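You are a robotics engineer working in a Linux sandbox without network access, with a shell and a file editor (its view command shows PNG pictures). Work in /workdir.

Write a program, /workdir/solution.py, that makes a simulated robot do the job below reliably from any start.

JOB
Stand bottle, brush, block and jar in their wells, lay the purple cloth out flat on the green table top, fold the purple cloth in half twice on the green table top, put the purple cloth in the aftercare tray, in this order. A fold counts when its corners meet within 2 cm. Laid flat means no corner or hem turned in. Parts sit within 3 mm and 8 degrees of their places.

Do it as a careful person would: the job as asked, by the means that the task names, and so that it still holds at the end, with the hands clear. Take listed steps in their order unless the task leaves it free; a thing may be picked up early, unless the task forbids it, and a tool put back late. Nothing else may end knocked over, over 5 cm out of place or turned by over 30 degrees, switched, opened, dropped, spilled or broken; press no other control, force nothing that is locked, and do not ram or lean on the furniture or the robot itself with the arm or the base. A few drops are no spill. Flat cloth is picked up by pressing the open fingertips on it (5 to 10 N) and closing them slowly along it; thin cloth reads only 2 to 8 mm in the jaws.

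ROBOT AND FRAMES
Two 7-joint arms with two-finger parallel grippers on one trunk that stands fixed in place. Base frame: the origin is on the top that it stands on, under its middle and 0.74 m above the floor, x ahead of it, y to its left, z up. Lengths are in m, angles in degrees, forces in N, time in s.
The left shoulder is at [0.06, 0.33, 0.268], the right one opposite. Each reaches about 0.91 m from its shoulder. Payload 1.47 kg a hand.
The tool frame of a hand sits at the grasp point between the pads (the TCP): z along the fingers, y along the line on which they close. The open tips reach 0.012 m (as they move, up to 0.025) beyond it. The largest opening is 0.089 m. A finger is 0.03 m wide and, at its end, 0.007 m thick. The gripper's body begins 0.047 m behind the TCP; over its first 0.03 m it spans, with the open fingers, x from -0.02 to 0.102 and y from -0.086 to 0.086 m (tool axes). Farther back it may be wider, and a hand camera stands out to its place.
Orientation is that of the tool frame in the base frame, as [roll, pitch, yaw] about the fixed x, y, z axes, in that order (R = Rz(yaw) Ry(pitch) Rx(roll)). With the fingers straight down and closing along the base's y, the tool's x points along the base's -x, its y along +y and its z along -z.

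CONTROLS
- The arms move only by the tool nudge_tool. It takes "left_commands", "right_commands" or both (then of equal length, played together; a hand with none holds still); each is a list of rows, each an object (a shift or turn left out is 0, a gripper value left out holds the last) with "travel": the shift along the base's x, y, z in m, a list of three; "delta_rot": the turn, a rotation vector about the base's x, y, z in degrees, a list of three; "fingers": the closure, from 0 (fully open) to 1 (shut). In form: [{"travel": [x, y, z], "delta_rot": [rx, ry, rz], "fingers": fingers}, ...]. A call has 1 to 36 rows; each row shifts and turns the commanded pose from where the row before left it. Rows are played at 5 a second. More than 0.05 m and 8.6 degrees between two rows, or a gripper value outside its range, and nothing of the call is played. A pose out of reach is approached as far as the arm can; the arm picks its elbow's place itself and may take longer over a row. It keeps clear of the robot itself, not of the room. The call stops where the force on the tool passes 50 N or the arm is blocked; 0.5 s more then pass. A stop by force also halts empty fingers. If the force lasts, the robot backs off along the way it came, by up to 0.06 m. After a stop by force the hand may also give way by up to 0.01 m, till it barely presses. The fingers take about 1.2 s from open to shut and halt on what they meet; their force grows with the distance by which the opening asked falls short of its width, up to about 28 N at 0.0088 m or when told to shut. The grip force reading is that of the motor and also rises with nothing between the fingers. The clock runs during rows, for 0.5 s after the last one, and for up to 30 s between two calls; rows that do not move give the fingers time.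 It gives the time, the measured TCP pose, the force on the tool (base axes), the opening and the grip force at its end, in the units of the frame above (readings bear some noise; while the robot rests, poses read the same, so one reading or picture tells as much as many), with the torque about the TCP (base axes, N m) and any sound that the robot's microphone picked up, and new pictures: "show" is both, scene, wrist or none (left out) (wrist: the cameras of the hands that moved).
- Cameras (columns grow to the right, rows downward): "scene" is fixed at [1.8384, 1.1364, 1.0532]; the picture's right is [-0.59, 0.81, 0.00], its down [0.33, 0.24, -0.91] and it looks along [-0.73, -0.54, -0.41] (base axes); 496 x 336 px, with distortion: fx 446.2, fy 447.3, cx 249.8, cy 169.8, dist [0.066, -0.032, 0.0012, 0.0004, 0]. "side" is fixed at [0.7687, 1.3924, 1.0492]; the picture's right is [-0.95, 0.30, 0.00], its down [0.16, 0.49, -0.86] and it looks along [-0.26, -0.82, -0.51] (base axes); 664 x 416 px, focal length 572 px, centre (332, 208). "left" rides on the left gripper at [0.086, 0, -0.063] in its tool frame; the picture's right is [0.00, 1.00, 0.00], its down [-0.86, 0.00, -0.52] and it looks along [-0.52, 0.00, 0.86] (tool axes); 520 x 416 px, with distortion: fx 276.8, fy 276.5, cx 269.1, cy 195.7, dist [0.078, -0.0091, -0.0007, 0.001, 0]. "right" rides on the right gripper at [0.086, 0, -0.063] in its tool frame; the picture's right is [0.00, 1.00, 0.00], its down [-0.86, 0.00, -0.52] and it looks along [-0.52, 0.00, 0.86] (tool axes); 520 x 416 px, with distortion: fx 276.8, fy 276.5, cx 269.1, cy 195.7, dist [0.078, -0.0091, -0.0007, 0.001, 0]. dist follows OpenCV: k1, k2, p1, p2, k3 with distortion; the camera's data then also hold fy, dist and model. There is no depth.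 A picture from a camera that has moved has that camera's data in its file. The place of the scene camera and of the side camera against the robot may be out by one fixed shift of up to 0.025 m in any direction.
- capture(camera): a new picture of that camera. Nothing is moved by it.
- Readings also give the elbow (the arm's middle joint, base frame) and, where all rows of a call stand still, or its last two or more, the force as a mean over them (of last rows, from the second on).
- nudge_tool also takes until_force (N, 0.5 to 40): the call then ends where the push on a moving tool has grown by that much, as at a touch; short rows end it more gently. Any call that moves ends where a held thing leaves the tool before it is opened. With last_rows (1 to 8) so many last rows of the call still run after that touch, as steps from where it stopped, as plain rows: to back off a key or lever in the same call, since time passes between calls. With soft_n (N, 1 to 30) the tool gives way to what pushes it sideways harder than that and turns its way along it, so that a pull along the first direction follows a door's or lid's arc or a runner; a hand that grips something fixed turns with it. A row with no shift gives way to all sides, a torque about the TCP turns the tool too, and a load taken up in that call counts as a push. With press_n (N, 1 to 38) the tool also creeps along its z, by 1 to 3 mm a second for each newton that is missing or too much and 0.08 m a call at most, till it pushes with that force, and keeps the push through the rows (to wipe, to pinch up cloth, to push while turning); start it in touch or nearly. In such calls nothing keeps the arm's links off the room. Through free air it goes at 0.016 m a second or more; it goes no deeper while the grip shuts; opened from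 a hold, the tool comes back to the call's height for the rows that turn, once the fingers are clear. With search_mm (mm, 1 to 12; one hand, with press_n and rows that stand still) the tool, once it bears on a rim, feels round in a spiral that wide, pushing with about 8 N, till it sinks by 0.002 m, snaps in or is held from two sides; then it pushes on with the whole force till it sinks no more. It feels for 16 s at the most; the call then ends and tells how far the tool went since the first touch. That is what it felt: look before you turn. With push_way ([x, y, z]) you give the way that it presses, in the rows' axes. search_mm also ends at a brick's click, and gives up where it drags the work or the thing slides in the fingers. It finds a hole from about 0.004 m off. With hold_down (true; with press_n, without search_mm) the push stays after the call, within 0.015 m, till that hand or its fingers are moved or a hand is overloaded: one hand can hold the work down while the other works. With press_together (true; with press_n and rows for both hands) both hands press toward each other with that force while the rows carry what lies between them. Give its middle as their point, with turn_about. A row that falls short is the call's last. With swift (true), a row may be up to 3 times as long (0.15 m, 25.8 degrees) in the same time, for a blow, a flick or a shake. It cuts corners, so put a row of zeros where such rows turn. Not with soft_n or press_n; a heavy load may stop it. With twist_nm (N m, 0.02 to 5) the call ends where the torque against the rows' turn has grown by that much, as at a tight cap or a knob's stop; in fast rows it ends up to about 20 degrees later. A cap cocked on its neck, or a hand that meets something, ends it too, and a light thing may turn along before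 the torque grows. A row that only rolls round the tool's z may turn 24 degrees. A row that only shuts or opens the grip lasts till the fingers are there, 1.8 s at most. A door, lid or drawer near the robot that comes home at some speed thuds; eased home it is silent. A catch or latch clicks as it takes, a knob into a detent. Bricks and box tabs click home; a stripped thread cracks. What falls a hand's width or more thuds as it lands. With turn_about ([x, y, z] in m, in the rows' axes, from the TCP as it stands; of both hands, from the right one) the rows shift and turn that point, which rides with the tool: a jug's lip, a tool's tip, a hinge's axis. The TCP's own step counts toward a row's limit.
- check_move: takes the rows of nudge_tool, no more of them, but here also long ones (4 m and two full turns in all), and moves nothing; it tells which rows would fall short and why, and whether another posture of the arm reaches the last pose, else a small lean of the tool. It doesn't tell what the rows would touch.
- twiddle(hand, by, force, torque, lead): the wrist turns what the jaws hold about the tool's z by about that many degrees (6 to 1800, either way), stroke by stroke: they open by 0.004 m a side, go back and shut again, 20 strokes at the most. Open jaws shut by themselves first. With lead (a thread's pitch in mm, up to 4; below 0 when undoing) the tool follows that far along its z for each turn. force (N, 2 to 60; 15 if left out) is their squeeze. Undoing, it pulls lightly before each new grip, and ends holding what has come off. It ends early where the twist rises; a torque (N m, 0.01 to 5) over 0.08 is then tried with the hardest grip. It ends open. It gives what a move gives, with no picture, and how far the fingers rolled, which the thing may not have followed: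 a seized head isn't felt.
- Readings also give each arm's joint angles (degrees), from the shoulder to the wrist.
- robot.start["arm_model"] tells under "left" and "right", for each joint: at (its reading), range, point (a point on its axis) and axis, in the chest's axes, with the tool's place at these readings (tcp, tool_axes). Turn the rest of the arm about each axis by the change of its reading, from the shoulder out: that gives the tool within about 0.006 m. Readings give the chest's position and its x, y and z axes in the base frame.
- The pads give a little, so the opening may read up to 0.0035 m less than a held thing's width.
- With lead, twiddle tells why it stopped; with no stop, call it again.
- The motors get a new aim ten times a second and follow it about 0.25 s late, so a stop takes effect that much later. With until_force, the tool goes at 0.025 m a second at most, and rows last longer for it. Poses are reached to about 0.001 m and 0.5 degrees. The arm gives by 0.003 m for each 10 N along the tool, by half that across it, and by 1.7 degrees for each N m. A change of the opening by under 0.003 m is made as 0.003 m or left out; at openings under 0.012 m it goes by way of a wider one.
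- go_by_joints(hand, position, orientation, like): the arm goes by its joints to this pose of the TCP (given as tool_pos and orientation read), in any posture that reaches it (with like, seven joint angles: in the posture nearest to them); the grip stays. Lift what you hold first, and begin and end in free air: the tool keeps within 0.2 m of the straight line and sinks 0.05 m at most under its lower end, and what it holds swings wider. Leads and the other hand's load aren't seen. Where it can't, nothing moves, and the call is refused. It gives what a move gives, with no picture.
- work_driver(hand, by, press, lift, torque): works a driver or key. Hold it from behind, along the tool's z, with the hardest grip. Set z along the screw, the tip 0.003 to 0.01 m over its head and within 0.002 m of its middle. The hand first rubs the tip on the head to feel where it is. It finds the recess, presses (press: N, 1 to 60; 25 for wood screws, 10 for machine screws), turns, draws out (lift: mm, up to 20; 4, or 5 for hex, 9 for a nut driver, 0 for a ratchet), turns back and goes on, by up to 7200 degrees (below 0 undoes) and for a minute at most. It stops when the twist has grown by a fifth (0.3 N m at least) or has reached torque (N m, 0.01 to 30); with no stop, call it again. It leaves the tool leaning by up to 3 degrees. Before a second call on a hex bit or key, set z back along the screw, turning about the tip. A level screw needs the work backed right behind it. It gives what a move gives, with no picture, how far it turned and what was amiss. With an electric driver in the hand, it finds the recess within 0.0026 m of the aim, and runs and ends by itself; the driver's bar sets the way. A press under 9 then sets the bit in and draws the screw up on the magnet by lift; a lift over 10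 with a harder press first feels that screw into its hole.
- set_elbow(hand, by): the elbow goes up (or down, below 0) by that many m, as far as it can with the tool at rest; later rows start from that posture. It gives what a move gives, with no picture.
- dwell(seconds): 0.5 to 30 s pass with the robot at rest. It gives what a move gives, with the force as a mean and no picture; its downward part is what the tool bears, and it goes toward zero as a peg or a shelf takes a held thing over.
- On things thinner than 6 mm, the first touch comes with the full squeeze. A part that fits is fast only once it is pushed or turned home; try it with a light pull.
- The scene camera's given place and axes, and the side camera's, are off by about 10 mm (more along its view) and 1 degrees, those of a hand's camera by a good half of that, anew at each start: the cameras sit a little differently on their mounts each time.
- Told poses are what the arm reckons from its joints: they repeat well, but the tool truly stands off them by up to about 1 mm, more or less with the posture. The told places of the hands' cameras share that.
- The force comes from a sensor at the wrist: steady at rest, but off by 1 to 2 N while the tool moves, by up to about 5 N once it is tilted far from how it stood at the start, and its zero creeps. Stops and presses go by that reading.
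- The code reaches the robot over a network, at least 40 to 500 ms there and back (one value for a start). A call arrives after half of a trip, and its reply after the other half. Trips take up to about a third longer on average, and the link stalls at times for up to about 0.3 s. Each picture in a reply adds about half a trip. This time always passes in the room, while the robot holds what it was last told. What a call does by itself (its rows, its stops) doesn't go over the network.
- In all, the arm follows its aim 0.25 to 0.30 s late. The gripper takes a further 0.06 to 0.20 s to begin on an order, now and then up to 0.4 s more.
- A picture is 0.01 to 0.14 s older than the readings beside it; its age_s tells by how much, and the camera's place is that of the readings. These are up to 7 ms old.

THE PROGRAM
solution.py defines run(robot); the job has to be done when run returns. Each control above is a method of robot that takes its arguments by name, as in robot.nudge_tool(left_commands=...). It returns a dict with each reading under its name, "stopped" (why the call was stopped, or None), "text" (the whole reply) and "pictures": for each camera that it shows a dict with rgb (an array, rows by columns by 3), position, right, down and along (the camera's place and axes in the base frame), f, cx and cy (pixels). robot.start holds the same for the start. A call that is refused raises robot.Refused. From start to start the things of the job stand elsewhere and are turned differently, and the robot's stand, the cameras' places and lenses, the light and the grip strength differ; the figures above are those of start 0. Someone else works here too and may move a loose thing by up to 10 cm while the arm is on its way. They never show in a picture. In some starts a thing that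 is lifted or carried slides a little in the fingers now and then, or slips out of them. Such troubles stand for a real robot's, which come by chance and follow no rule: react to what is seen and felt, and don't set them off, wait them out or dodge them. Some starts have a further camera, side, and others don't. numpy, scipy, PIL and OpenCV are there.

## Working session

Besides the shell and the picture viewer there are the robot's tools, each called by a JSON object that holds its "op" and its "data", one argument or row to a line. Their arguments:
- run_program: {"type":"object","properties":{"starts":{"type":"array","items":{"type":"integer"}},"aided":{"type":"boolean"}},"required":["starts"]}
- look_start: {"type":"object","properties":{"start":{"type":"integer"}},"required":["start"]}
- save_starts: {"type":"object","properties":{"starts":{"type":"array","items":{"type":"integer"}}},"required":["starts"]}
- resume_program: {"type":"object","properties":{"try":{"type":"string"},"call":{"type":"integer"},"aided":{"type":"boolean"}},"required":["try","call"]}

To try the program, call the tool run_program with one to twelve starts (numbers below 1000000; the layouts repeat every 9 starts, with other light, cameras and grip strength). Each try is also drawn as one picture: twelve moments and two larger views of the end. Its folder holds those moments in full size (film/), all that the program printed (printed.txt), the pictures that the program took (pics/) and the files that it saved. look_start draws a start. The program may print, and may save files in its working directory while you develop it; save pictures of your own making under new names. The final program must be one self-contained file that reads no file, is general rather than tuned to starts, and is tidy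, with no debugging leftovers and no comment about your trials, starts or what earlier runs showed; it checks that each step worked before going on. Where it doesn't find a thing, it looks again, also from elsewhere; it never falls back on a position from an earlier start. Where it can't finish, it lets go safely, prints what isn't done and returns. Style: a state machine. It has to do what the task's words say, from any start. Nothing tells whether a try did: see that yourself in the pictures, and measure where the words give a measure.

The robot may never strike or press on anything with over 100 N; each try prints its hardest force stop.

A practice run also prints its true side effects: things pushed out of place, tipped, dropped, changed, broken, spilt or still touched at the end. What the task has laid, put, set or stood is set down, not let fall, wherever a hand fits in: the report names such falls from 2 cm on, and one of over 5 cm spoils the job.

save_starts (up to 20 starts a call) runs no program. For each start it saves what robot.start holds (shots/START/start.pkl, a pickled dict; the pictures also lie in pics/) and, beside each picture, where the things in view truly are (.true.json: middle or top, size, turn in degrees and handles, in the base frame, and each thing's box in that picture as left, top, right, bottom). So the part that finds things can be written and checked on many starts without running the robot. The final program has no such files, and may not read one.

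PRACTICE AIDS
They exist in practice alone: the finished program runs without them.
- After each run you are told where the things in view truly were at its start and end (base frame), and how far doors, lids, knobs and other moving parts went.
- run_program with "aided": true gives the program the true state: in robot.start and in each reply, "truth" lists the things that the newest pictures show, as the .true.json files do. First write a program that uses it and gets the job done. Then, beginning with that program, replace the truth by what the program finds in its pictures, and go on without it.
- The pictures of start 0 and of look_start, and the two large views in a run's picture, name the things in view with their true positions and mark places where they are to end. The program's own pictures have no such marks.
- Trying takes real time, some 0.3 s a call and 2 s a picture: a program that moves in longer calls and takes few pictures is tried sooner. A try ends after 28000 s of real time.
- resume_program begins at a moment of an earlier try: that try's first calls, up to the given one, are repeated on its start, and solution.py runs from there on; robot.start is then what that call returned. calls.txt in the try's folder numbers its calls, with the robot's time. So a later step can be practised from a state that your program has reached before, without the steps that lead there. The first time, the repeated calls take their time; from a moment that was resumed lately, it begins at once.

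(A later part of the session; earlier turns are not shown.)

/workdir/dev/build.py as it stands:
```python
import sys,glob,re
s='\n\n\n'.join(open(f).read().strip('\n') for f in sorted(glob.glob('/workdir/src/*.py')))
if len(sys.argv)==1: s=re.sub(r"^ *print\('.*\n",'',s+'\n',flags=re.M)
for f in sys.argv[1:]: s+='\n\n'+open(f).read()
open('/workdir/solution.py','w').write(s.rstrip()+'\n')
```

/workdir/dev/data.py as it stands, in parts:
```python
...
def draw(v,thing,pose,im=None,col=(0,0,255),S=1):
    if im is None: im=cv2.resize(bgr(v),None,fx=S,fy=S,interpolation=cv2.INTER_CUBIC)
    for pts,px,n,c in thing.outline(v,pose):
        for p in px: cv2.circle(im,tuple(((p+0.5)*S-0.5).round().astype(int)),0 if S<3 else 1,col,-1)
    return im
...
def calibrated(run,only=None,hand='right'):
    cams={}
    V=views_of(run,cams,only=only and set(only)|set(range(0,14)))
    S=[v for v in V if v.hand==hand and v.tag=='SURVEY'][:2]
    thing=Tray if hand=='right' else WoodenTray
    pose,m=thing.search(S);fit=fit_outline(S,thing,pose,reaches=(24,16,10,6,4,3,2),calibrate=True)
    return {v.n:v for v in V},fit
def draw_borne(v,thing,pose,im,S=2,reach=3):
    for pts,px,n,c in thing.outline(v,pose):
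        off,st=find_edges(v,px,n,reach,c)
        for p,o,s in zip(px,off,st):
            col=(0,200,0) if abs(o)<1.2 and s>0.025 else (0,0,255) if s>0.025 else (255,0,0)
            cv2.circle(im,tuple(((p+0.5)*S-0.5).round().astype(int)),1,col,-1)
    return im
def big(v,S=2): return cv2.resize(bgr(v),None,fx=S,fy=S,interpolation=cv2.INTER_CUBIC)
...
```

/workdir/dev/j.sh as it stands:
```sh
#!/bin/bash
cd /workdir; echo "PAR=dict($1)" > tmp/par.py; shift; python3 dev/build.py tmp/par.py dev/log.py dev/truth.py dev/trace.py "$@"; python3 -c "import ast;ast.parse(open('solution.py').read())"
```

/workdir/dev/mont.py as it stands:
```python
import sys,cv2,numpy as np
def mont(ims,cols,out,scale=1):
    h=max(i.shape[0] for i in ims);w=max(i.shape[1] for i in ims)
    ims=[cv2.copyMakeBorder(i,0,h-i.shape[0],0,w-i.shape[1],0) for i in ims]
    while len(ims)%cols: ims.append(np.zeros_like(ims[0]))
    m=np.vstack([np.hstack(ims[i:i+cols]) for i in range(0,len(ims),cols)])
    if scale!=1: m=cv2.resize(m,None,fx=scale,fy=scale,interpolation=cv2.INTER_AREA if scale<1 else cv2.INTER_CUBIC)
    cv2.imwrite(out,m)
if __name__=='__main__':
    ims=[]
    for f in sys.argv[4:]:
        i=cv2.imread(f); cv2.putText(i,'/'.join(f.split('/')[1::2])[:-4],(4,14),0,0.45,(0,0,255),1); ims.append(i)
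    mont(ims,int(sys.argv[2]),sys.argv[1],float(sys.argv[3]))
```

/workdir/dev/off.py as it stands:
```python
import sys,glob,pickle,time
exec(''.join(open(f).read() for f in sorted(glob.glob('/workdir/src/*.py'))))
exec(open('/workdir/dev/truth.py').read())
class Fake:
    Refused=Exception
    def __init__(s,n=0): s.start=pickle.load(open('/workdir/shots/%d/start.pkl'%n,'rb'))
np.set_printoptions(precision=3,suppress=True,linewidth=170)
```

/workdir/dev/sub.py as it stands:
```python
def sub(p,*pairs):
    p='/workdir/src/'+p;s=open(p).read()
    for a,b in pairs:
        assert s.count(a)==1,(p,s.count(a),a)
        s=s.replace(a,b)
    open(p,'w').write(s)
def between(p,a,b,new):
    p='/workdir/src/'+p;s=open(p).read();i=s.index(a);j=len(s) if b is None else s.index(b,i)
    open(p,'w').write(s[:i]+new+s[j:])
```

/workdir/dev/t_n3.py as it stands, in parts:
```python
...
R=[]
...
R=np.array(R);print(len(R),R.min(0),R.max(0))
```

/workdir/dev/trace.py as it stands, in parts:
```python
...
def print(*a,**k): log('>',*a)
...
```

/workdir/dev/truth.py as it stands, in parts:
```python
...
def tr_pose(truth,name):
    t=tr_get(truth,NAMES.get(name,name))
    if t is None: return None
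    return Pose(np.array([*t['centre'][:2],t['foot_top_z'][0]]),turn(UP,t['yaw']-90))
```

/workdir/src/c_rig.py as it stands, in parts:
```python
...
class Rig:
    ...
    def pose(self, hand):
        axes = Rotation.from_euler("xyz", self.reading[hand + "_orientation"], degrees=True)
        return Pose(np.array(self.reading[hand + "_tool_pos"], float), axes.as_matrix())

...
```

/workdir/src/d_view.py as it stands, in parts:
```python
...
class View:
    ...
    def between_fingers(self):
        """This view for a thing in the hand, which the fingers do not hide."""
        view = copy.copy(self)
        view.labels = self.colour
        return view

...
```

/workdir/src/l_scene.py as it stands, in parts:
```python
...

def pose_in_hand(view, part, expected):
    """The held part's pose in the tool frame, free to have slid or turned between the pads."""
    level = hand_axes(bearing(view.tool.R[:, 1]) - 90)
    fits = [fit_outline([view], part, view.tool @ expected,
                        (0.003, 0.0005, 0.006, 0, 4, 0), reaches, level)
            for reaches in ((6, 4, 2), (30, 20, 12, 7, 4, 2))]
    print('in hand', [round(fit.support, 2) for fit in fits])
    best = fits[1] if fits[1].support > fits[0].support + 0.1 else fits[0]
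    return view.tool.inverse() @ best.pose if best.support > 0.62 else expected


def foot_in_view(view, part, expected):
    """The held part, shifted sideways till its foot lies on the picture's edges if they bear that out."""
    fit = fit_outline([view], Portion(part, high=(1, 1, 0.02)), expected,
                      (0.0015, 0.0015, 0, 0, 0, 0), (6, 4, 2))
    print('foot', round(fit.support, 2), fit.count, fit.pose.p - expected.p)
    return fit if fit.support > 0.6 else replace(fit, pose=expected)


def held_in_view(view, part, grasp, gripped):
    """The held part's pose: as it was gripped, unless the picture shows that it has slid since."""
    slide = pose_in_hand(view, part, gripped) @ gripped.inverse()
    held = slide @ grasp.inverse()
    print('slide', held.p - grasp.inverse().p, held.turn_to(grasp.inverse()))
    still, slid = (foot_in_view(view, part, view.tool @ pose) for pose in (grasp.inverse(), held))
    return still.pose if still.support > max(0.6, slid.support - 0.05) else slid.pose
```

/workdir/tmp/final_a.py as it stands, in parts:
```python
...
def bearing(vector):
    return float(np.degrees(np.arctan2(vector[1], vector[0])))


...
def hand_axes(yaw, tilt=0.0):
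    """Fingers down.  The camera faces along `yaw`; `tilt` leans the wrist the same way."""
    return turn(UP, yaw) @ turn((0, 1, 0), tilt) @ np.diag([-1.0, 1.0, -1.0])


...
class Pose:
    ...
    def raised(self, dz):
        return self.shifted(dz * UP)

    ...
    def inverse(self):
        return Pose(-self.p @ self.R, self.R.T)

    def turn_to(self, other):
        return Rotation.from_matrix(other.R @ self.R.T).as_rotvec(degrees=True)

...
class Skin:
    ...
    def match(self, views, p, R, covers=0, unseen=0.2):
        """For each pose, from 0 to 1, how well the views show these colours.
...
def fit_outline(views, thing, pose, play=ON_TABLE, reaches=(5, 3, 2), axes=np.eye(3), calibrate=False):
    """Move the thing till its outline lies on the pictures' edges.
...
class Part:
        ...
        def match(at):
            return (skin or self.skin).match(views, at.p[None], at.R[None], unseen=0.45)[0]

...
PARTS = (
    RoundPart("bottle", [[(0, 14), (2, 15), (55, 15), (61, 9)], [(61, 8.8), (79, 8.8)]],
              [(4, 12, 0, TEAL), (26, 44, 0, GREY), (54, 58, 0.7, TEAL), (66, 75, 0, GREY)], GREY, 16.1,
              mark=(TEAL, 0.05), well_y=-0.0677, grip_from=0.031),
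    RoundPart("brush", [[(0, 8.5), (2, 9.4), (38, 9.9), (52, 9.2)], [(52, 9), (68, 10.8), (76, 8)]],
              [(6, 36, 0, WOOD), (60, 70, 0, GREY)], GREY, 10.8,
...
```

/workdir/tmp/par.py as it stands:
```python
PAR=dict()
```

```bash
cd /workdir; cat dev/truth.py | head -30; grep -n "TRUE" -B8 -A3 dev/trace.py | head -70; cat > tmp/a.py <<'EOF'
exec(open('/workdir/dev/data.py').read())
ims=[]
for name,ns,part in (('114_start147',(20,24),PARTS[0]),('114_start152',(63,67),PARTS[2])):
  V,fit=calibrated(name,ns);row=[]
  for n in ns:
    v=V[n];t=tr_pose(v.truth,part.name);print(t.p,v.tool.p,[x for x in v.truth if part.name in x['name']])
    im=draw_borne(v.between_fingers(),part,t,big(v))
    if n==ns[1]: draw(v,Tray,tr_pose(v.truth,'aftercare tray'),im,(0,255,255),2)
    row.append(im[150:,200:840])
  ims.append(np.hstack(row))
cv2.imwrite('/workdir/tmp/m.png',np.vstack(ims))
EOF
python3 tmp/a.py
```

```text
NAMES={'bottle':'chain wash bottle','brush':'chain brush','block':'buffing block','jar':'polish jar'}
def tr_get(truth,name):
    for t in truth:
        if t['name']==name and 'centre' in t: return t
def tr_pose(truth,name):
    t=tr_get(truth,NAMES.get(name,name))
    if t is None: return None
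    return Pose(np.array([*t['centre'][:2],t['foot_top_z'][0]]),turn(UP,t['yaw']-90))
6-def step(self,state):
7-    self.rig.robot.tag=state.name;t=time.process_time()
8-    log('STATE',state.name,self.rig.reading.get('time_s'),'n',self.rig.robot.n)
9-    if state.name in PAR.get('stop',()): return State.DONE
10-    r=_step(self,state)
11-    T=self.rig.robot.truth;c=T and tr_get(T,'purple cloth')
12-    if c and state.name in('FIND_CLOTH','CHECK_TRAY'):
13-        C=np.array(c['own_corners']);D=np.linalg.norm(C[:,None]-C,axis=-1)
14:        log('> TRUE cloth',(C*1000).round().astype(int).tolist(),'dist',(D[np.triu_indices(4,1)]*1000).round().astype(int).tolist(),{k:v for k,v in c.items() if 'open' in k})
15-    if time.process_time()-t>3: log('  cpu %.1f'%(time.process_time()-t))
16-    return r
17-Job.step=step
18-def run(robot):
19-    try: Job(Logged(robot)).run()
20-    except Exception: log(traceback.format_exc())
21-_seat=Scene.well_in_view
22-def well_in_view(self,view,part,held):
23-    r=_seat(self,view,part,held);T=LOGGED[0].truth
24-    if T and tr_pose(T,part.name) and tr_pose(T,'aftercare tray'):
25-        t=tr_pose(T,part.name).p-part.seat(tr_pose(T,'aftercare tray')).p
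26:        log('> TRUE',part.name,'err of held-seat (mm)',(1e3*((held.p-r.p)-t)).round(1))
27-    return r
28-Scene.well_in_view=well_in_view
29-LOGGED=[]
[ 0.347 -0.156  0.   ] [ 0.347 -0.155  0.056] [{'name': 'chain wash bottle', 'centre': [0.347, -0.156, 0.04], 'size': [0.03, 0.03, 0.079], 'yaw': 124.0, 'tilt': 0, 'foot_top_z': [0.0, 0.079]}]
[ 0.276 -0.449  0.024] [ 0.276 -0.448  0.092] [{'name': 'chain wash bottle', 'centre': [0.276, -0.449, 0.064], 'size': [0.03, 0.03, 0.079], 'yaw': 122.0, 'tilt': 1, 'foot_top_z': [0.024, 0.104]}]
[ 0.328 -0.251  0.   ] [ 0.327 -0.247  0.057] [{'name': 'buffing block', 'centre': [0.328, -0.251, 0.03], 'size': [0.016, 0.03, 0.06], 'yaw': 91.0, 'tilt': 0, 'foot_top_z': [0.0, 0.06]}]
[ 0.21  -0.38   0.036] [ 0.21  -0.377  0.092] [{'name': 'buffing block', 'centre': [0.21, -0.38, 0.066], 'size': [0.016, 0.03, 0.06], 'yaw': 87.0, 'tilt': 0, 'foot_top_z': [0.036, 0.096]}]
```

View /workdir/tmp/m.png

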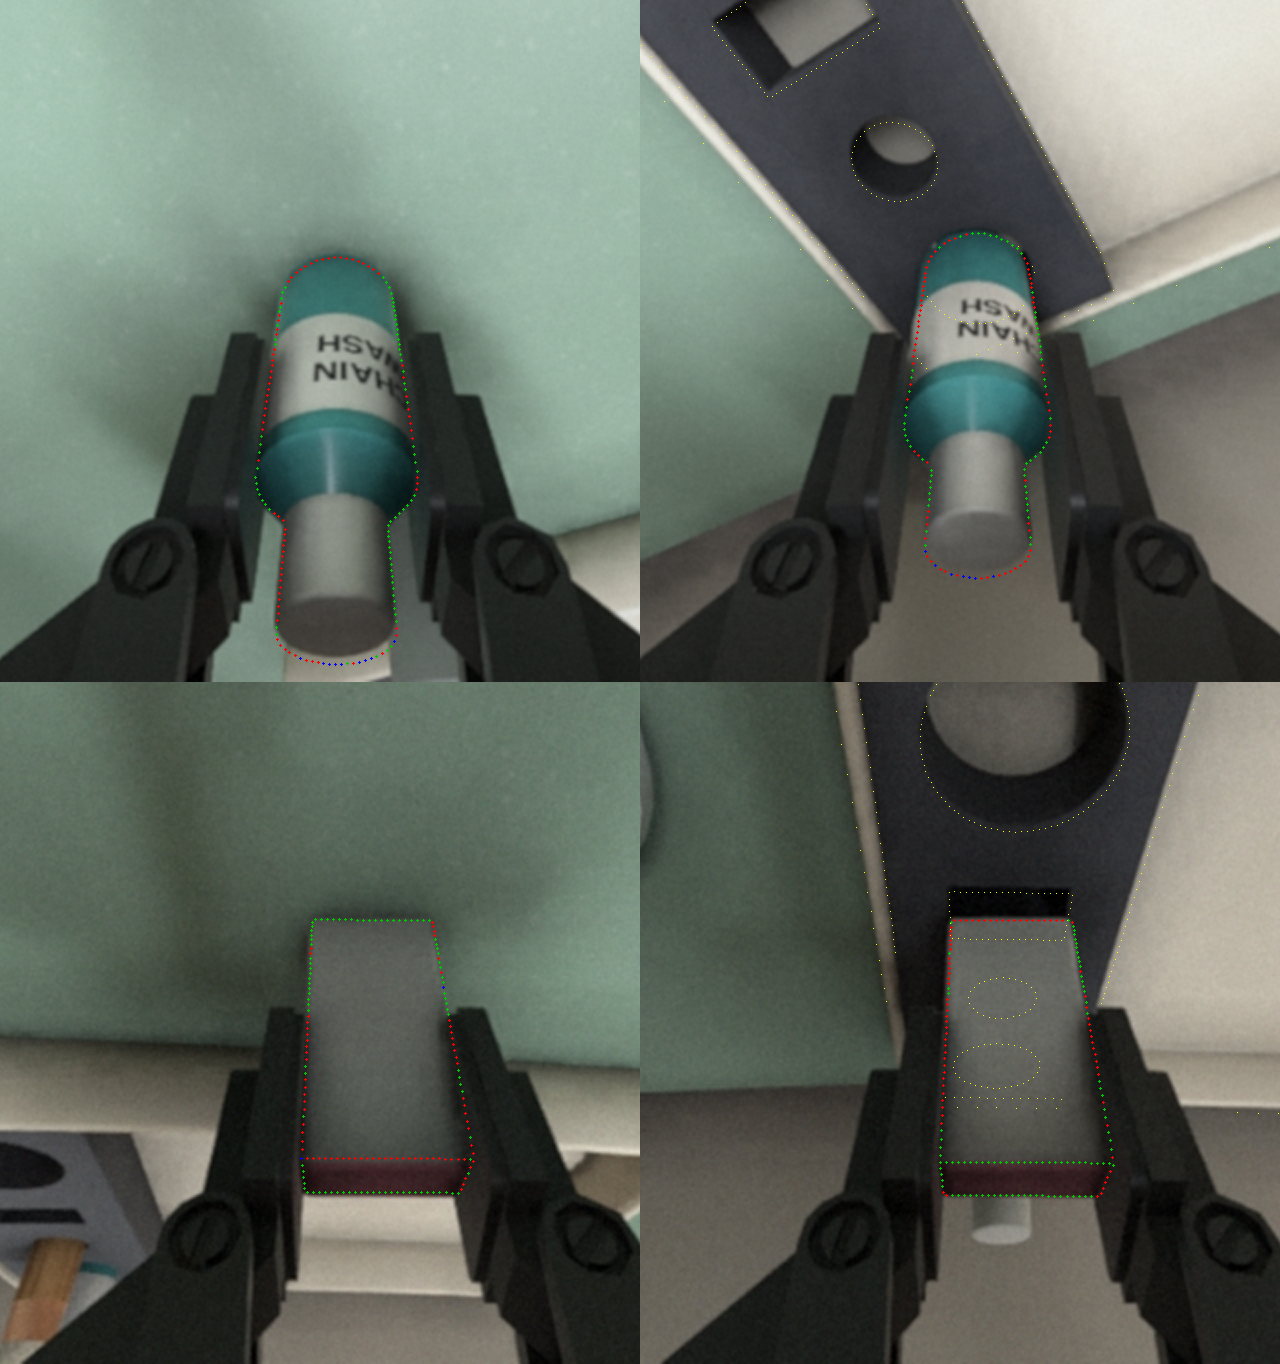

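```bash
cd /workdir; cat > tmp/e.py <<'EOF'
exec(open('/workdir/dev/sub.py').read())
between('l_scene.py','def pose_in_hand','def foot_in_view','''def pose_in_hand(view, part, expected):
    """The held part's pose in the tool frame, free to have slid or turned between the pads."""
    level, start = hand_axes(bearing(view.tool.R[:, 1]) - 90), view.tool @ expected
    guesses = [(0, (6, 4, 2))] + [(sunk, (12, 8, 5, 3, 2)) for sunk in (0.003, 0.009, 0.015, 0.021)]
    fits = [fit_outline([view], part, start.raised(-sunk), (0.003, 0.0005, 0.006, 0, 4, 0), reaches, level)
            for sunk, reaches in guesses]
    print('in hand', [round(fit.support, 2) for fit in fits])
    best = max(fits, key=lambda fit: fit.support + 0.1 * (fit is fits[0]))
    return view.tool.inverse() @ best.pose if best.support > 0.62 else expected


''')
sub('l_scene.py',("""    return still.pose if still.support > max(0.6, slid.support - 0.05) else slid.pose
""","""    sunk = still.pose.p[2] - slid.pose.p[2]
    return still.pose if sunk < 0.005 and still.support > max(0.6, slid.support - 0.05) else slid.pose
"""))
EOF
python3 tmp/e.py; (timeout 550 python3 dev/held.py 114 113 108 > tmp/held_a.txt 2>&1 &  timeout 550 python3 dev/held.py 112 099 074 090 > tmp/held_b.txt 2>&1; wait); cat tmp/held_a.txt tmp/held_b.txt
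```

```text
114_start140  brush  true [ 0.7 -0.2  3. ] 0.4° | est 3.4 | unslid s0.67 r4.0 e3.3 | slid s0.63 r0.8 e3.2 tilt 2.8 dz -2.5
114_start140  block  true [ 0.1 -1.2  0.1] 0.1° | est 4.1 | unslid s1.00 r2.3 e0.1 | slid s0.95 r0.1 e1.2 tilt 1.2 dz 1.6
114_start142  block  true [0.2 1.  0.2] 0.1° | est 5.4 | unslid s0.97 r2.9 e0.1 | slid s0.77 r0.3 e1.3 tilt 2.2 dz 3.1
114_start146  bottle true [-0.1  0.  -0. ] 0.4° | est 3.1 | unslid s0.98 r0.7 e0.0 | slid s1.00 r2.3 e0.5 tilt 2.3 dz 0.1
114_start147  bottle true [  0.   -0.1 -12.3] 0.1° | est 0.0 | unslid s0.73 r1.7 e2.5 | slid s0.73 r1.7 e2.5 tilt 0.1 dz 12.3
114_start148  block  true [-1.   1.7 -0.7] 0.1° | est 0.4 | unslid s0.98 r0.4 e0.4 | slid s0.96 r0.1 e0.5 tilt 0.2 dz 0.8
113_start110  bottle true [ 0.7  0.  -0.3] 0.1° | est 4.1 | unslid s0.96 r0.9 e0.2 | slid s0.94 r2.7 e0.9 tilt 3.0 dz 0.5
113_start120  bottle true [  3.3   5.9 -16.3] 0.1° | est 0.0 | unslid s0.45 r3.5 e8.9 | slid s0.45 r3.5 e8.9 tilt 0.1 dz 16.3
113_start121  block  true [-0.5  0.2 -2.2] 0.2° | est 2.5 | unslid s0.73 r2.2 e1.5 | slid s0.98 r0.1 e0.1 tilt 0.1 dz -0.1
113_start141  brush  true [0.4 0.2 2.1] 0.3° | est 3.0 | unslid s0.67 r2.7 e2.1 | slid s0.69 r0.4 e0.2 tilt 1.9 dz 0.1
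108_start110  bottle true [ 0.5  0.3 -0.2] 0.0° | est 4.8 | unslid s0.98 r0.8 e0.2 | slid s0.96 r3.1 e1.0 tilt 3.7 dz 0.5
108_start110  brush  true [0.  0.5 1.7] 0.2° | est 3.1 | unslid s0.66 r3.4 e2.3 | slid s0.93 r0.1 e1.1 tilt 0.7 dz 1.0
108_start120  block  true [-0.7  0.1  0.1] 0.2° | est 3.2 | unslid s1.00 r2.1 e0.1 | slid s1.00 r0.2 e0.8 tilt 1.0 dz 1.1
108_start124  block  true [ 0.4 -0.3  0.2] 0.3° | est 5.1 | unslid s1.00 r2.9 e0.1 | slid s0.97 r0.7 e1.2 tilt 2.5 dz 2.8
126
112_start130  jar    true [ 0.6  0.6 -0.3] 0.1° | est 3.8 | unslid s1.00 r0.3 e0.2 | slid s1.00 r0.3 e1.0 tilt 4.8 dz 0.1
112_start133  block  true [ 0.8  0.2 -4.2] 0.4° | est 5.4 | unslid s0.78 r0.7 e1.6 | slid s0.97 r0.2 e0.2 tilt 1.3 dz -0.3
112_start137  bottle true [-0.3 -1.   0.3] 0.1° | est 3.1 | unslid s0.96 r1.3 e0.2 | slid s0.96 r1.5 e0.4 tilt 2.4 dz -0.1
112_start137  brush  true [ 0.4 -0.4  0.2] 0.1° | est 3.8 | unslid s0.66 r0.8 e0.2 | slid s0.74 r0.5 e1.4 tilt 3.4 dz 0.5
112_start137  block  true [-0.1  0.2  0.2] 0.2° | est 3.1 | unslid s0.97 r0.8 e0.1 | slid s0.97 r0.3 e1.1 tilt 0.3 dz 1.7
099_start102  jar    true [-0.4  0.  -3.5] 0.3° | est 2.6 | unslid s0.92 r2.3 e2.1 | slid s0.92 r1.1 e0.7 tilt 1.2 dz 1.5
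099_start111  block  true [-0.6 -1.1 -2.9] 0.2° | est 2.7 | unslid s0.70 r2.7 e2.0 | slid s0.98 r0.2 e0.5 tilt 1.0 dz 0.7
099_start113  brush  true [0.1 0.8 2. ] 0.1° | est 0.0 | unslid s0.66 r3.0 e1.8 | slid s0.66 r3.0 e1.8 tilt 0.1 dz -2.0
099_start116  block  true [ 0.6  0.  -2.8] 0.3° | est 1.9 | unslid s0.95 r1.8 e1.8 | slid s0.97 r0.0 e0.7 tilt 0.2 dz 1.1
074_start48   brush  true [-1.3  1.6 -0.7] 0.2° | est 2.0 | unslid s0.74 r0.3 e1.0 | slid s0.65 r0.4 e1.1 tilt 1.6 dz -0.5
074_start48   block  true [-0.4  2.3 -0. ] 0.4° | est 0.9 | unslid s0.97 r0.5 e0.1 | slid s0.97 r0.1 e0.3 tilt 0.2 dz 0.4
090_start100  block  true [ 0.5  0.1 -3.8] 0.1° | est 3.9 | unslid s0.71 r3.2 e2.7 | slid s1.00 r0.1 e0.0 tilt 0.1 dz 0.0
090_start107  block  true [ 0.9 -0.2  0.3] 0.3° | est 4.3 | unslid s1.00 r2.5 e0.2 | slid s1.00 r0.1 e1.1 tilt 1.2 dz 1.5
187
```

```bash
cd /workdir; cat > tmp/a.py <<'EOF'
exec(open('/workdir/dev/data.py').read())
part=PARTS[0];V,fit=calibrated('114_start147',(20,24));g,s=V[20].between_fingers(),V[24].between_fingers()
print(fit.support,g.camera.mount)
h0=foot_in_view(g,part,tr_pose(g.truth,'bottle')).pose;grasp=h0.inverse()@g.tool;gripped=pose_in_hand(g,part,grasp.inverse())
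level,start=hand_axes(bearing(s.tool.R[:,1])-90),s.tool@gripped;ims=[draw_borne(g,part,g.tool@gripped,big(g,3),3)[450:1248,630:1030]]
for sunk in (0.003,0.009,0.015,0.021):
    f=fit_outline([s],part,start.raised(-sunk),(0.003,0.0005,0.006,0,4,0),(12,8,5,3,2),level);print(sunk,f.support,f.count,f.pose.p-start.p,start.turn_to(f.pose))
    ims.append(draw_borne(s,part,f.pose,big(s,3),3)[450:1248,630:1030])
cv2.imwrite('/workdir/tmp/m.png',np.hstack(ims))
EOF
python3 tmp/a.py; grep -n "class Part" -A75 src/f_things.py; grep -n "PARTS" -B1 -A14 src/f_things.py | head -60
```

```text
0.9326710816777042 [ 0.001 -0.005 -0.003 -0.521  0.09   0.165]
foot 0.98 45 [0.001 0.001 0.   ]
in hand [0.86, 0.85, 0.56, 0.56, 0.61]
0.003 0.4968553459119497 159 [ 0.003  0.004 -0.004] [ 7.917 -4.776 -0.   ]
0.009 0.6058394160583942 137 [-0.001 -0.001 -0.014] [ 1.539 -0.929 -0.   ]
0.015 0.5869565217391305 138 [-0.001 -0.001 -0.014] [ 2.032 -1.226  0.   ]
0.021 0.543859649122807 114 [-0.006 -0.009 -0.03 ] [ 1.137 -0.686 -0.   ]
81:class Part:
82-    """A part; its frame has the origin in the middle of its foot and z along its axis.
83-
84-    It is told by its `mark`, a colour and the height at which that is seen.  The fingertips
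85-    grip it from `grip_from` upward.  `well` is the outline of its well.
86-    """
87-
88-    def __init__(self, name, size, skin, well, mark, well_y, grip_from):
89-        self.name, self.size, self.skin, self.well = name, size, skin, well
90-        self.mark, self.well_y, self.grip_from = mark, well_y, grip_from
91-        x, y, z = size
92-        self.corners = block_points((-x / 2, 0, x / 2), (-y / 2, 0, y / 2), np.linspace(0, z, 4))
93-
94-    def seat(self, tray):
95-        return tray @ Pose(np.array([Tray.wells_x, self.well_y, Tray.floor]), np.eye(3))
96-
97-    def middle(self, pose):
98-        return pose.apply(self.size[2] / 2 * UP)
99-
100-    def rests(self, lying):
101-        """Ways to look for it: its axes, the headings to try, a colour, the point that shows it, a skin."""
102-        colours, along = self.mark
103-        if lying:
104-            return [(turn((1, 0, 0), 90), range(start, start + 90, 15), colours, along * UP, self.skin)
105-                    for start in range(0, 360, 90)]
106-        return [(np.eye(3), (0,) if self.round else range(0, 180, 15), colours, along * UP, self.skin)]
107-
108-    def search(self, views, floor, within, lying=False):
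109-        """The merit and pose of the best fit, standing or else lying on the floor at that height."""
110-        around = block_points((-0.01, 0, 0.01), (-0.01, 0, 0.01), (0,))
111-        found = []
112-        for rest, yaws, colours, anchor, skin in self.rests(lying):
113-            height = floor + ((anchor - self.corners) @ rest[2]).max()
114-            spots = (blobs(views, colours, height, 6, within)[:, None] + around).reshape(-1, 3)
115-            pose, _ = skin.search(views, *poses_around(spots, anchor, rest, yaws), 0.006, unseen=0.45)
116-            found.append(self.rated(views, pose, 0.05 * lying + 0.25 * (skin is not self.skin), skin=skin))
117-        return max(found, key=rating)
118-
119-    def search_leaning(self, views):
120-        """The same for any attitude; it takes views from two places."""
121-        colours, along = self.mark
122-        spots = np.vstack([blobs(views, colours, z, 3) for z in (0.01, 0.025, 0.04, 0.055)])
123-        rests = [turn(axis, tilt) for axis in np.eye(3)[:1 if self.round else 2] for tilt in (10, 35, 60, 85, 110)]
124-        found = []
125-        for start in range(0, 360, 90):
126-            poses = [poses_around(spots, along * UP, rest, range(start, start + 90, 22)) for rest in rests]
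127-            pose, _ = self.skin.search(views, *map(np.vstack, zip(*poses)), 0.006, level=False, unseen=0.45)
128-            found.append(self.rated(views, pose, 0.17, ANY_WAY))
129-        return max(found, key=rating)
130-
131-    def rated(self, views, pose, doubt=0.0, play=ON_TABLE, skin=None):
132-        """The merit of a likely pose, 0 if it does not convince, and that pose refined."""
133-        def match(at):
134-            return (skin or self.skin).match(views, at.p[None], at.R[None], unseen=0.45)[0]
135-
136-        fit = pose and match(pose) > 0.35 and fit_outline(views, self, pose, play, (6, 4, 3, 2))
137-        merit = fit and fit.count > 25 and fit.support > 0.5 and match(fit.pose) + fit.support - doubt
138-        return (merit, fit.pose) if merit and merit > 1.15 else (0.0, None)
139-
140-
141-class RoundPart(Part):
142-    """A turned part, from convex `pieces` of (z, radius) and `bands` of (z, z, slope, colours), in mm."""
143-    round = True
144-
145-    def __init__(self, name, pieces, bands, top, well_radius, **rest):
146-        self.bodies = [np.vstack([circle(r / 1000, z / 1000, 40) for z, r in piece]) for piece in pieces]
147-        profile = np.vstack(pieces) / 1000
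148-        height, radius = profile.max(0)
149-        patches = [(circle(0.6 * profile[-1, 1], height, 8), UP, top)]
150-        patches += [(circle(np.interp(z / 1000, *profile.T), z / 1000, 10), circle(1, slope, 10), colours)
151-                    for *ends, slope, colours in bands for z in ends]
152-        super().__init__(name, (2 * radius, 2 * radius, height), Skin.of(*patches),
153-                         circle(well_radius / 1000, 0, 40), **rest)
154-
155-    def box(self, pose):
156-        return Box(pose, self.size, self.size[0] / 2)
59-                                     inside=[rim_of(view, pose, rectangle(0.127, 0.095, 0.0272))]))
60:        for part in PARTS:
61-            mouth, bottom = (rim_of(view, pose, part.well + (cls.wells_x, part.well_y, z))
62-                             for z in (cls.insert_top, cls.floor))
63-            samples += visible_samples(view, pose, mouth, (1, 1, 1), covers, inside=[bottom])
64-            samples += visible_samples(view, pose, mouth, (-1, -1, -1), covers, outside=[bottom])
65-        return samples
66-
67-    @classmethod
68-    def boxes(cls, pose):
69-        """The insert and the compartment's three outer walls."""
70-        walls = [((-0.0945, 0), (0.069, 0.194)), ((0.1265, 0), (0.005, 0.194)),
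71-                 ((0, -0.0945), (0.258, 0.005)), ((0, 0.0945), (0.258, 0.005))]
72-        return [Box(pose @ Pose(at_height(at, 0), np.eye(3)), (*size, cls.size[2])) for at, size in walls]
73-
74-    @classmethod
--
217-
218:PARTS = (
219-    RoundPart("bottle", [[(0, 14), (2, 15), (55, 15), (61, 9)], [(61, 8.8), (79, 8.8)]],
220-              [(4, 12, 0, TEAL), (26, 44, 0, GREY), (54, 58, 0.7, TEAL), (66, 75, 0, GREY)], GREY, 16.1,
221-              mark=(TEAL, 0.05), well_y=-0.0677, grip_from=0.031),
222-    RoundPart("brush", [[(0, 8.5), (2, 9.4), (38, 9.9), (52, 9.2)], [(52, 9), (68, 10.8), (76, 8)]],
223-              [(6, 36, 0, WOOD), (60, 70, 0, GREY)], GREY, 10.8,
224-              mark=(WOOD, 0.03), well_y=-0.0252, grip_from=0.036),
225-    Block("block", mark=(PINK, 0.055), well_y=0.012, grip_from=0.031),
226-    Jar("jar", [[(0, 20), (30, 20.4), (42, 20.4)]],
227-        [(8, 22, 0, GREY | TABLE), (34, 39, 0.3, GOLD | WOOD)], GOLD | WOOD | PALE, 21.2,
228-        mark=(GOLD | WOOD, 0.04), well_y=0.0615, grip_from=0.0275),
229-)
230-
231-
```

View /workdir/tmp/m.png

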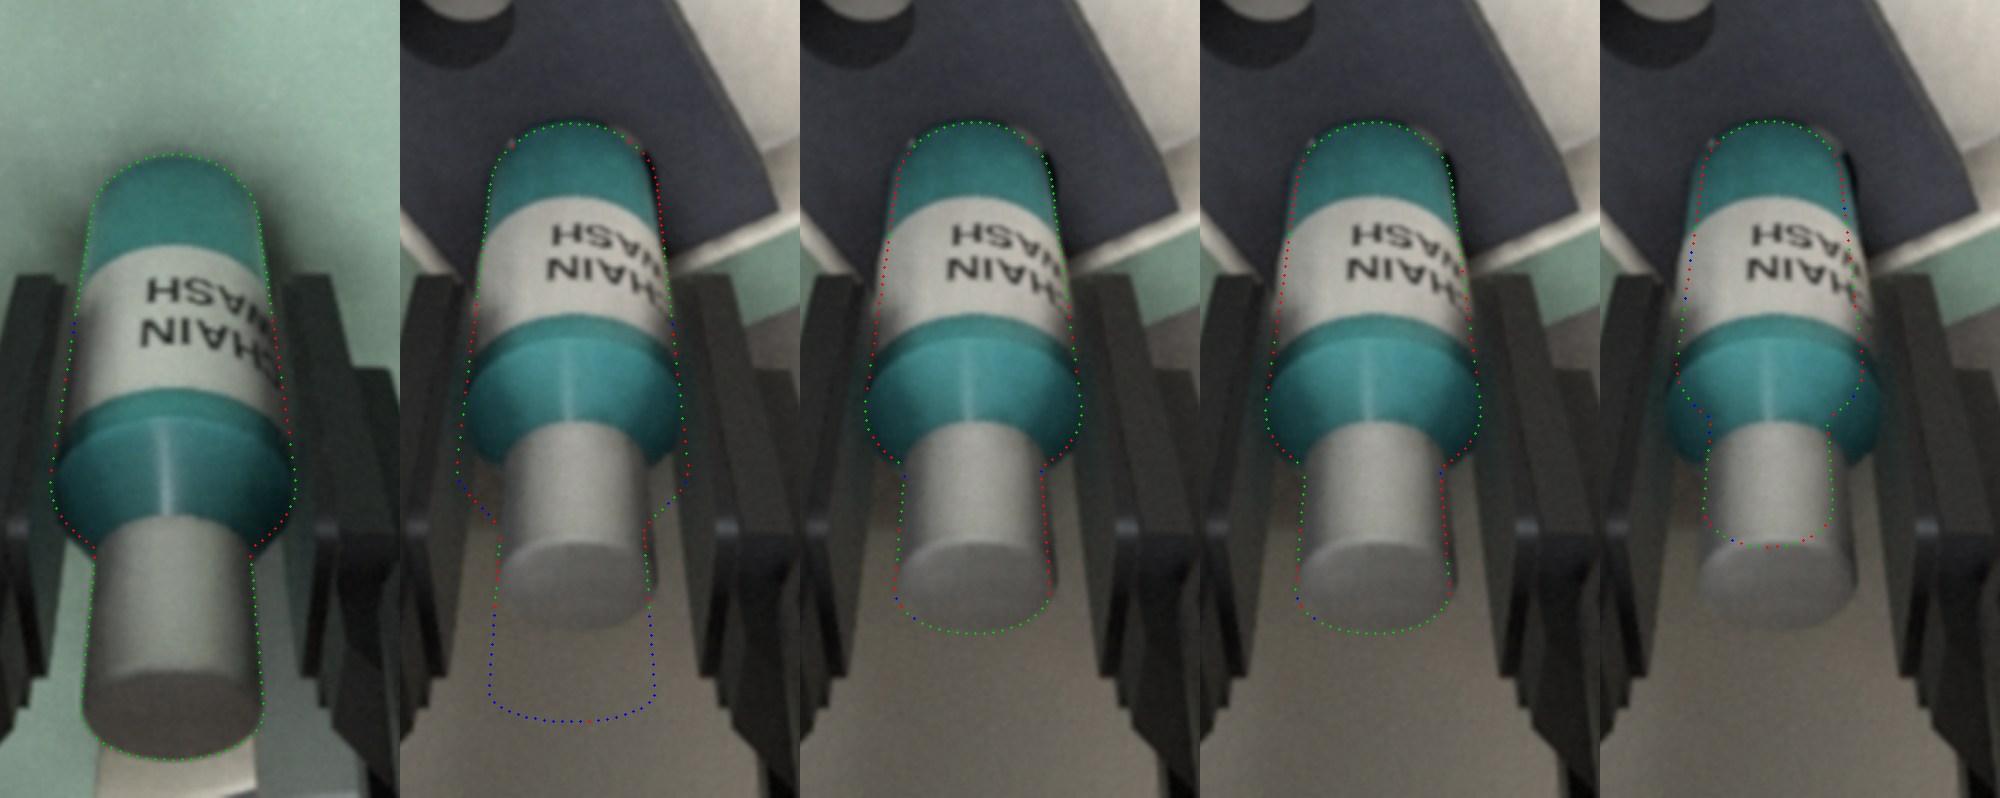

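```bash
cd /workdir; cat > tmp/e.py <<'EOF'
exec(open('/workdir/dev/sub.py').read())
between('l_scene.py','def pose_in_hand','def foot_in_view','''def pose_in_hand(view, part, expected):
    """The held part's pose in the tool frame, free to have slid or turned between the pads."""
    def merit(fit):
        return fit.support + part.skin.match([view], fit.pose.p[None], fit.pose.R[None])[0] + 0.12 * (fit is fits[0])

    level, start = hand_axes(bearing(view.tool.R[:, 1]) - 90), view.tool @ expected
    guesses = [(0, (6, 4, 2))] + [(sunk, (12, 8, 5, 3, 2)) for sunk in (0.003, 0.009, 0.015)]
    fits = [fit_outline([view], part, start.raised(-sunk), (0.003, 0.0005, 0.006, 0.7, 4, 0), reaches, level)
            for sunk, reaches in guesses]
    print('in hand', [(round(fit.support, 2), round(float(merit(fit)), 2)) for fit in fits])
    best = max(fits, key=merit)
    return view.tool.inverse() @ best.pose if best.support > 0.58 else expected


''')
EOF
python3 tmp/e.py; python3 tmp/a.py | head -3; (timeout 550 python3 dev/held.py 114 113 108 > tmp/held_a.txt 2>&1 &  timeout 550 python3 dev/held.py 112 099 074 090 > tmp/held_b.txt 2>&1; wait); cat tmp/held_a.txt tmp/held_b.txt
```

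```text
0.9326710816777042 [ 0.001 -0.005 -0.003 -0.521  0.09   0.165]
foot 0.98 45 [0.001 0.001 0.   ]
in hand [(0.86, 1.82), (0.85, 1.69), (0.54, 1.0), (0.55, 0.85)]
114_start140  brush  true [ 0.7 -0.2  3. ] 0.4° | est 3.7 | unslid s0.67 r4.0 e3.3 | slid s0.63 r0.5 e3.3 tilt 3.3 dz -2.7
114_start140  block  true [ 0.1 -1.2  0.1] 0.1° | est 4.0 | unslid s1.00 r2.3 e0.1 | slid s0.95 r0.1 e1.1 tilt 1.6 dz 1.4
114_start142  block  true [0.2 1.  0.2] 0.1° | est 5.6 | unslid s0.97 r2.9 e0.1 | slid s0.77 r0.3 e1.3 tilt 2.1 dz 3.3
114_start146  bottle true [-0.1  0.  -0. ] 0.4° | est 3.6 | unslid s0.98 r0.7 e0.0 | slid s1.00 r2.6 e0.6 tilt 2.7 dz 0.1
114_start147  bottle true [  0.   -0.1 -12.3] 0.1° | est 12.4 | unslid s0.73 r1.7 e2.5 | slid s0.97 r0.1 e0.2 tilt 1.2 dz 0.4
114_start148  block  true [-1.   1.7 -0.7] 0.1° | est 0.6 | unslid s0.98 r0.4 e0.4 | slid s0.96 r0.2 e0.6 tilt 0.2 dz 0.9
113_start110  bottle true [ 0.7  0.  -0.3] 0.1° | est 5.6 | unslid s0.96 r0.9 e0.2 | slid s0.96 r3.8 e1.2 tilt 4.0 dz 0.7
113_start120  bottle true [  3.3   5.9 -16.3] 0.1° | est 0.0 | unslid s0.45 r3.5 e8.9 | slid s0.45 r3.5 e8.9 tilt 0.1 dz 16.3
113_start121  block  true [-0.5  0.2 -2.2] 0.2° | est 2.5 | unslid s0.73 r2.2 e1.5 | slid s0.98 r0.1 e0.2 tilt 0.1 dz -0.2
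113_start141  brush  true [0.4 0.2 2.1] 0.3° | est 3.4 | unslid s0.67 r2.7 e2.1 | slid s0.69 r0.3 e0.3 tilt 2.7 dz -0.0
108_start110  bottle true [ 0.5  0.3 -0.2] 0.0° | est 6.0 | unslid s0.98 r0.8 e0.2 | slid s0.94 r3.9 e1.3 tilt 4.6 dz 0.6
108_start120  block  true [-0.7  0.1  0.1] 0.2° | est 3.2 | unslid s1.00 r2.1 e0.1 | slid s1.00 r0.2 e0.8 tilt 1.1 dz 1.1
108_start124  block  true [ 0.4 -0.3  0.2] 0.3° | est 4.9 | unslid s1.00 r2.9 e0.1 | slid s0.97 r0.3 e1.0 tilt 2.8 dz 2.3
126
112_start133  block  true [ 0.8  0.2 -4.2] 0.4° | est 5.6 | unslid s0.78 r0.7 e1.6 | slid s1.00 r0.1 e0.2 tilt 1.4 dz -0.4
112_start137  bottle true [-0.3 -1.   0.3] 0.1° | est 3.2 | unslid s0.96 r1.3 e0.2 | slid s0.96 r1.5 e0.4 tilt 2.4 dz -0.1
112_start137  block  true [-0.1  0.2  0.2] 0.2° | est 3.1 | unslid s0.97 r0.8 e0.1 | slid s0.95 r0.4 e1.1 tilt 0.3 dz 1.7
099_start102  jar    true [-0.4  0.  -3.5] 0.3° | est 3.4 | unslid s0.92 r2.3 e2.1 | slid s1.00 r0.5 e0.9 tilt 2.8 dz 1.7
099_start111  block  true [-0.6 -1.1 -2.9] 0.2° | est 3.0 | unslid s0.70 r2.7 e2.0 | slid s0.98 r0.2 e0.5 tilt 1.2 dz 0.5
099_start113  brush  true [0.1 0.8 2. ] 0.1° | est 3.9 | unslid s0.66 r3.0 e1.8 | slid s0.68 r0.8 e1.4 tilt 4.4 dz -1.0
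099_start116  block  true [ 0.6  0.  -2.8] 0.3° | est 2.0 | unslid s0.95 r1.8 e1.8 | slid s0.97 r0.0 e0.7 tilt 0.2 dz 1.0
074_start48   brush  true [-1.3  1.6 -0.7] 0.2° | est 2.2 | unslid s0.74 r0.3 e1.0 | slid s0.65 r0.5 e1.1 tilt 1.8 dz -0.6
074_start48   block  true [-0.4  2.3 -0. ] 0.4° | est 0.9 | unslid s0.97 r0.5 e0.1 | slid s0.97 r0.1 e0.2 tilt 0.5 dz 0.3
074_start49   brush  true [ 0.2 -0.3  0.1] 0.2° | est 3.3 | unslid s0.77 r0.2 e0.0 | slid s0.64 r0.2 e2.1 tilt 2.5 dz -1.9
090_start100  block  true [ 0.5  0.1 -3.8] 0.1° | est 4.2 | unslid s0.71 r3.2 e2.7 | slid s1.00 r0.0 e0.1 tilt 0.2 dz -0.2
090_start107  block  true [ 0.9 -0.2  0.3] 0.3° | est 4.4 | unslid s1.00 r2.5 e0.2 | slid s1.00 r0.1 e1.2 tilt 1.2 dz 1.5
187
```

```bash
cd /workdir; dev/j.sh "stop=('FIND_CLOTH',)"
```

```text
(no output)
```

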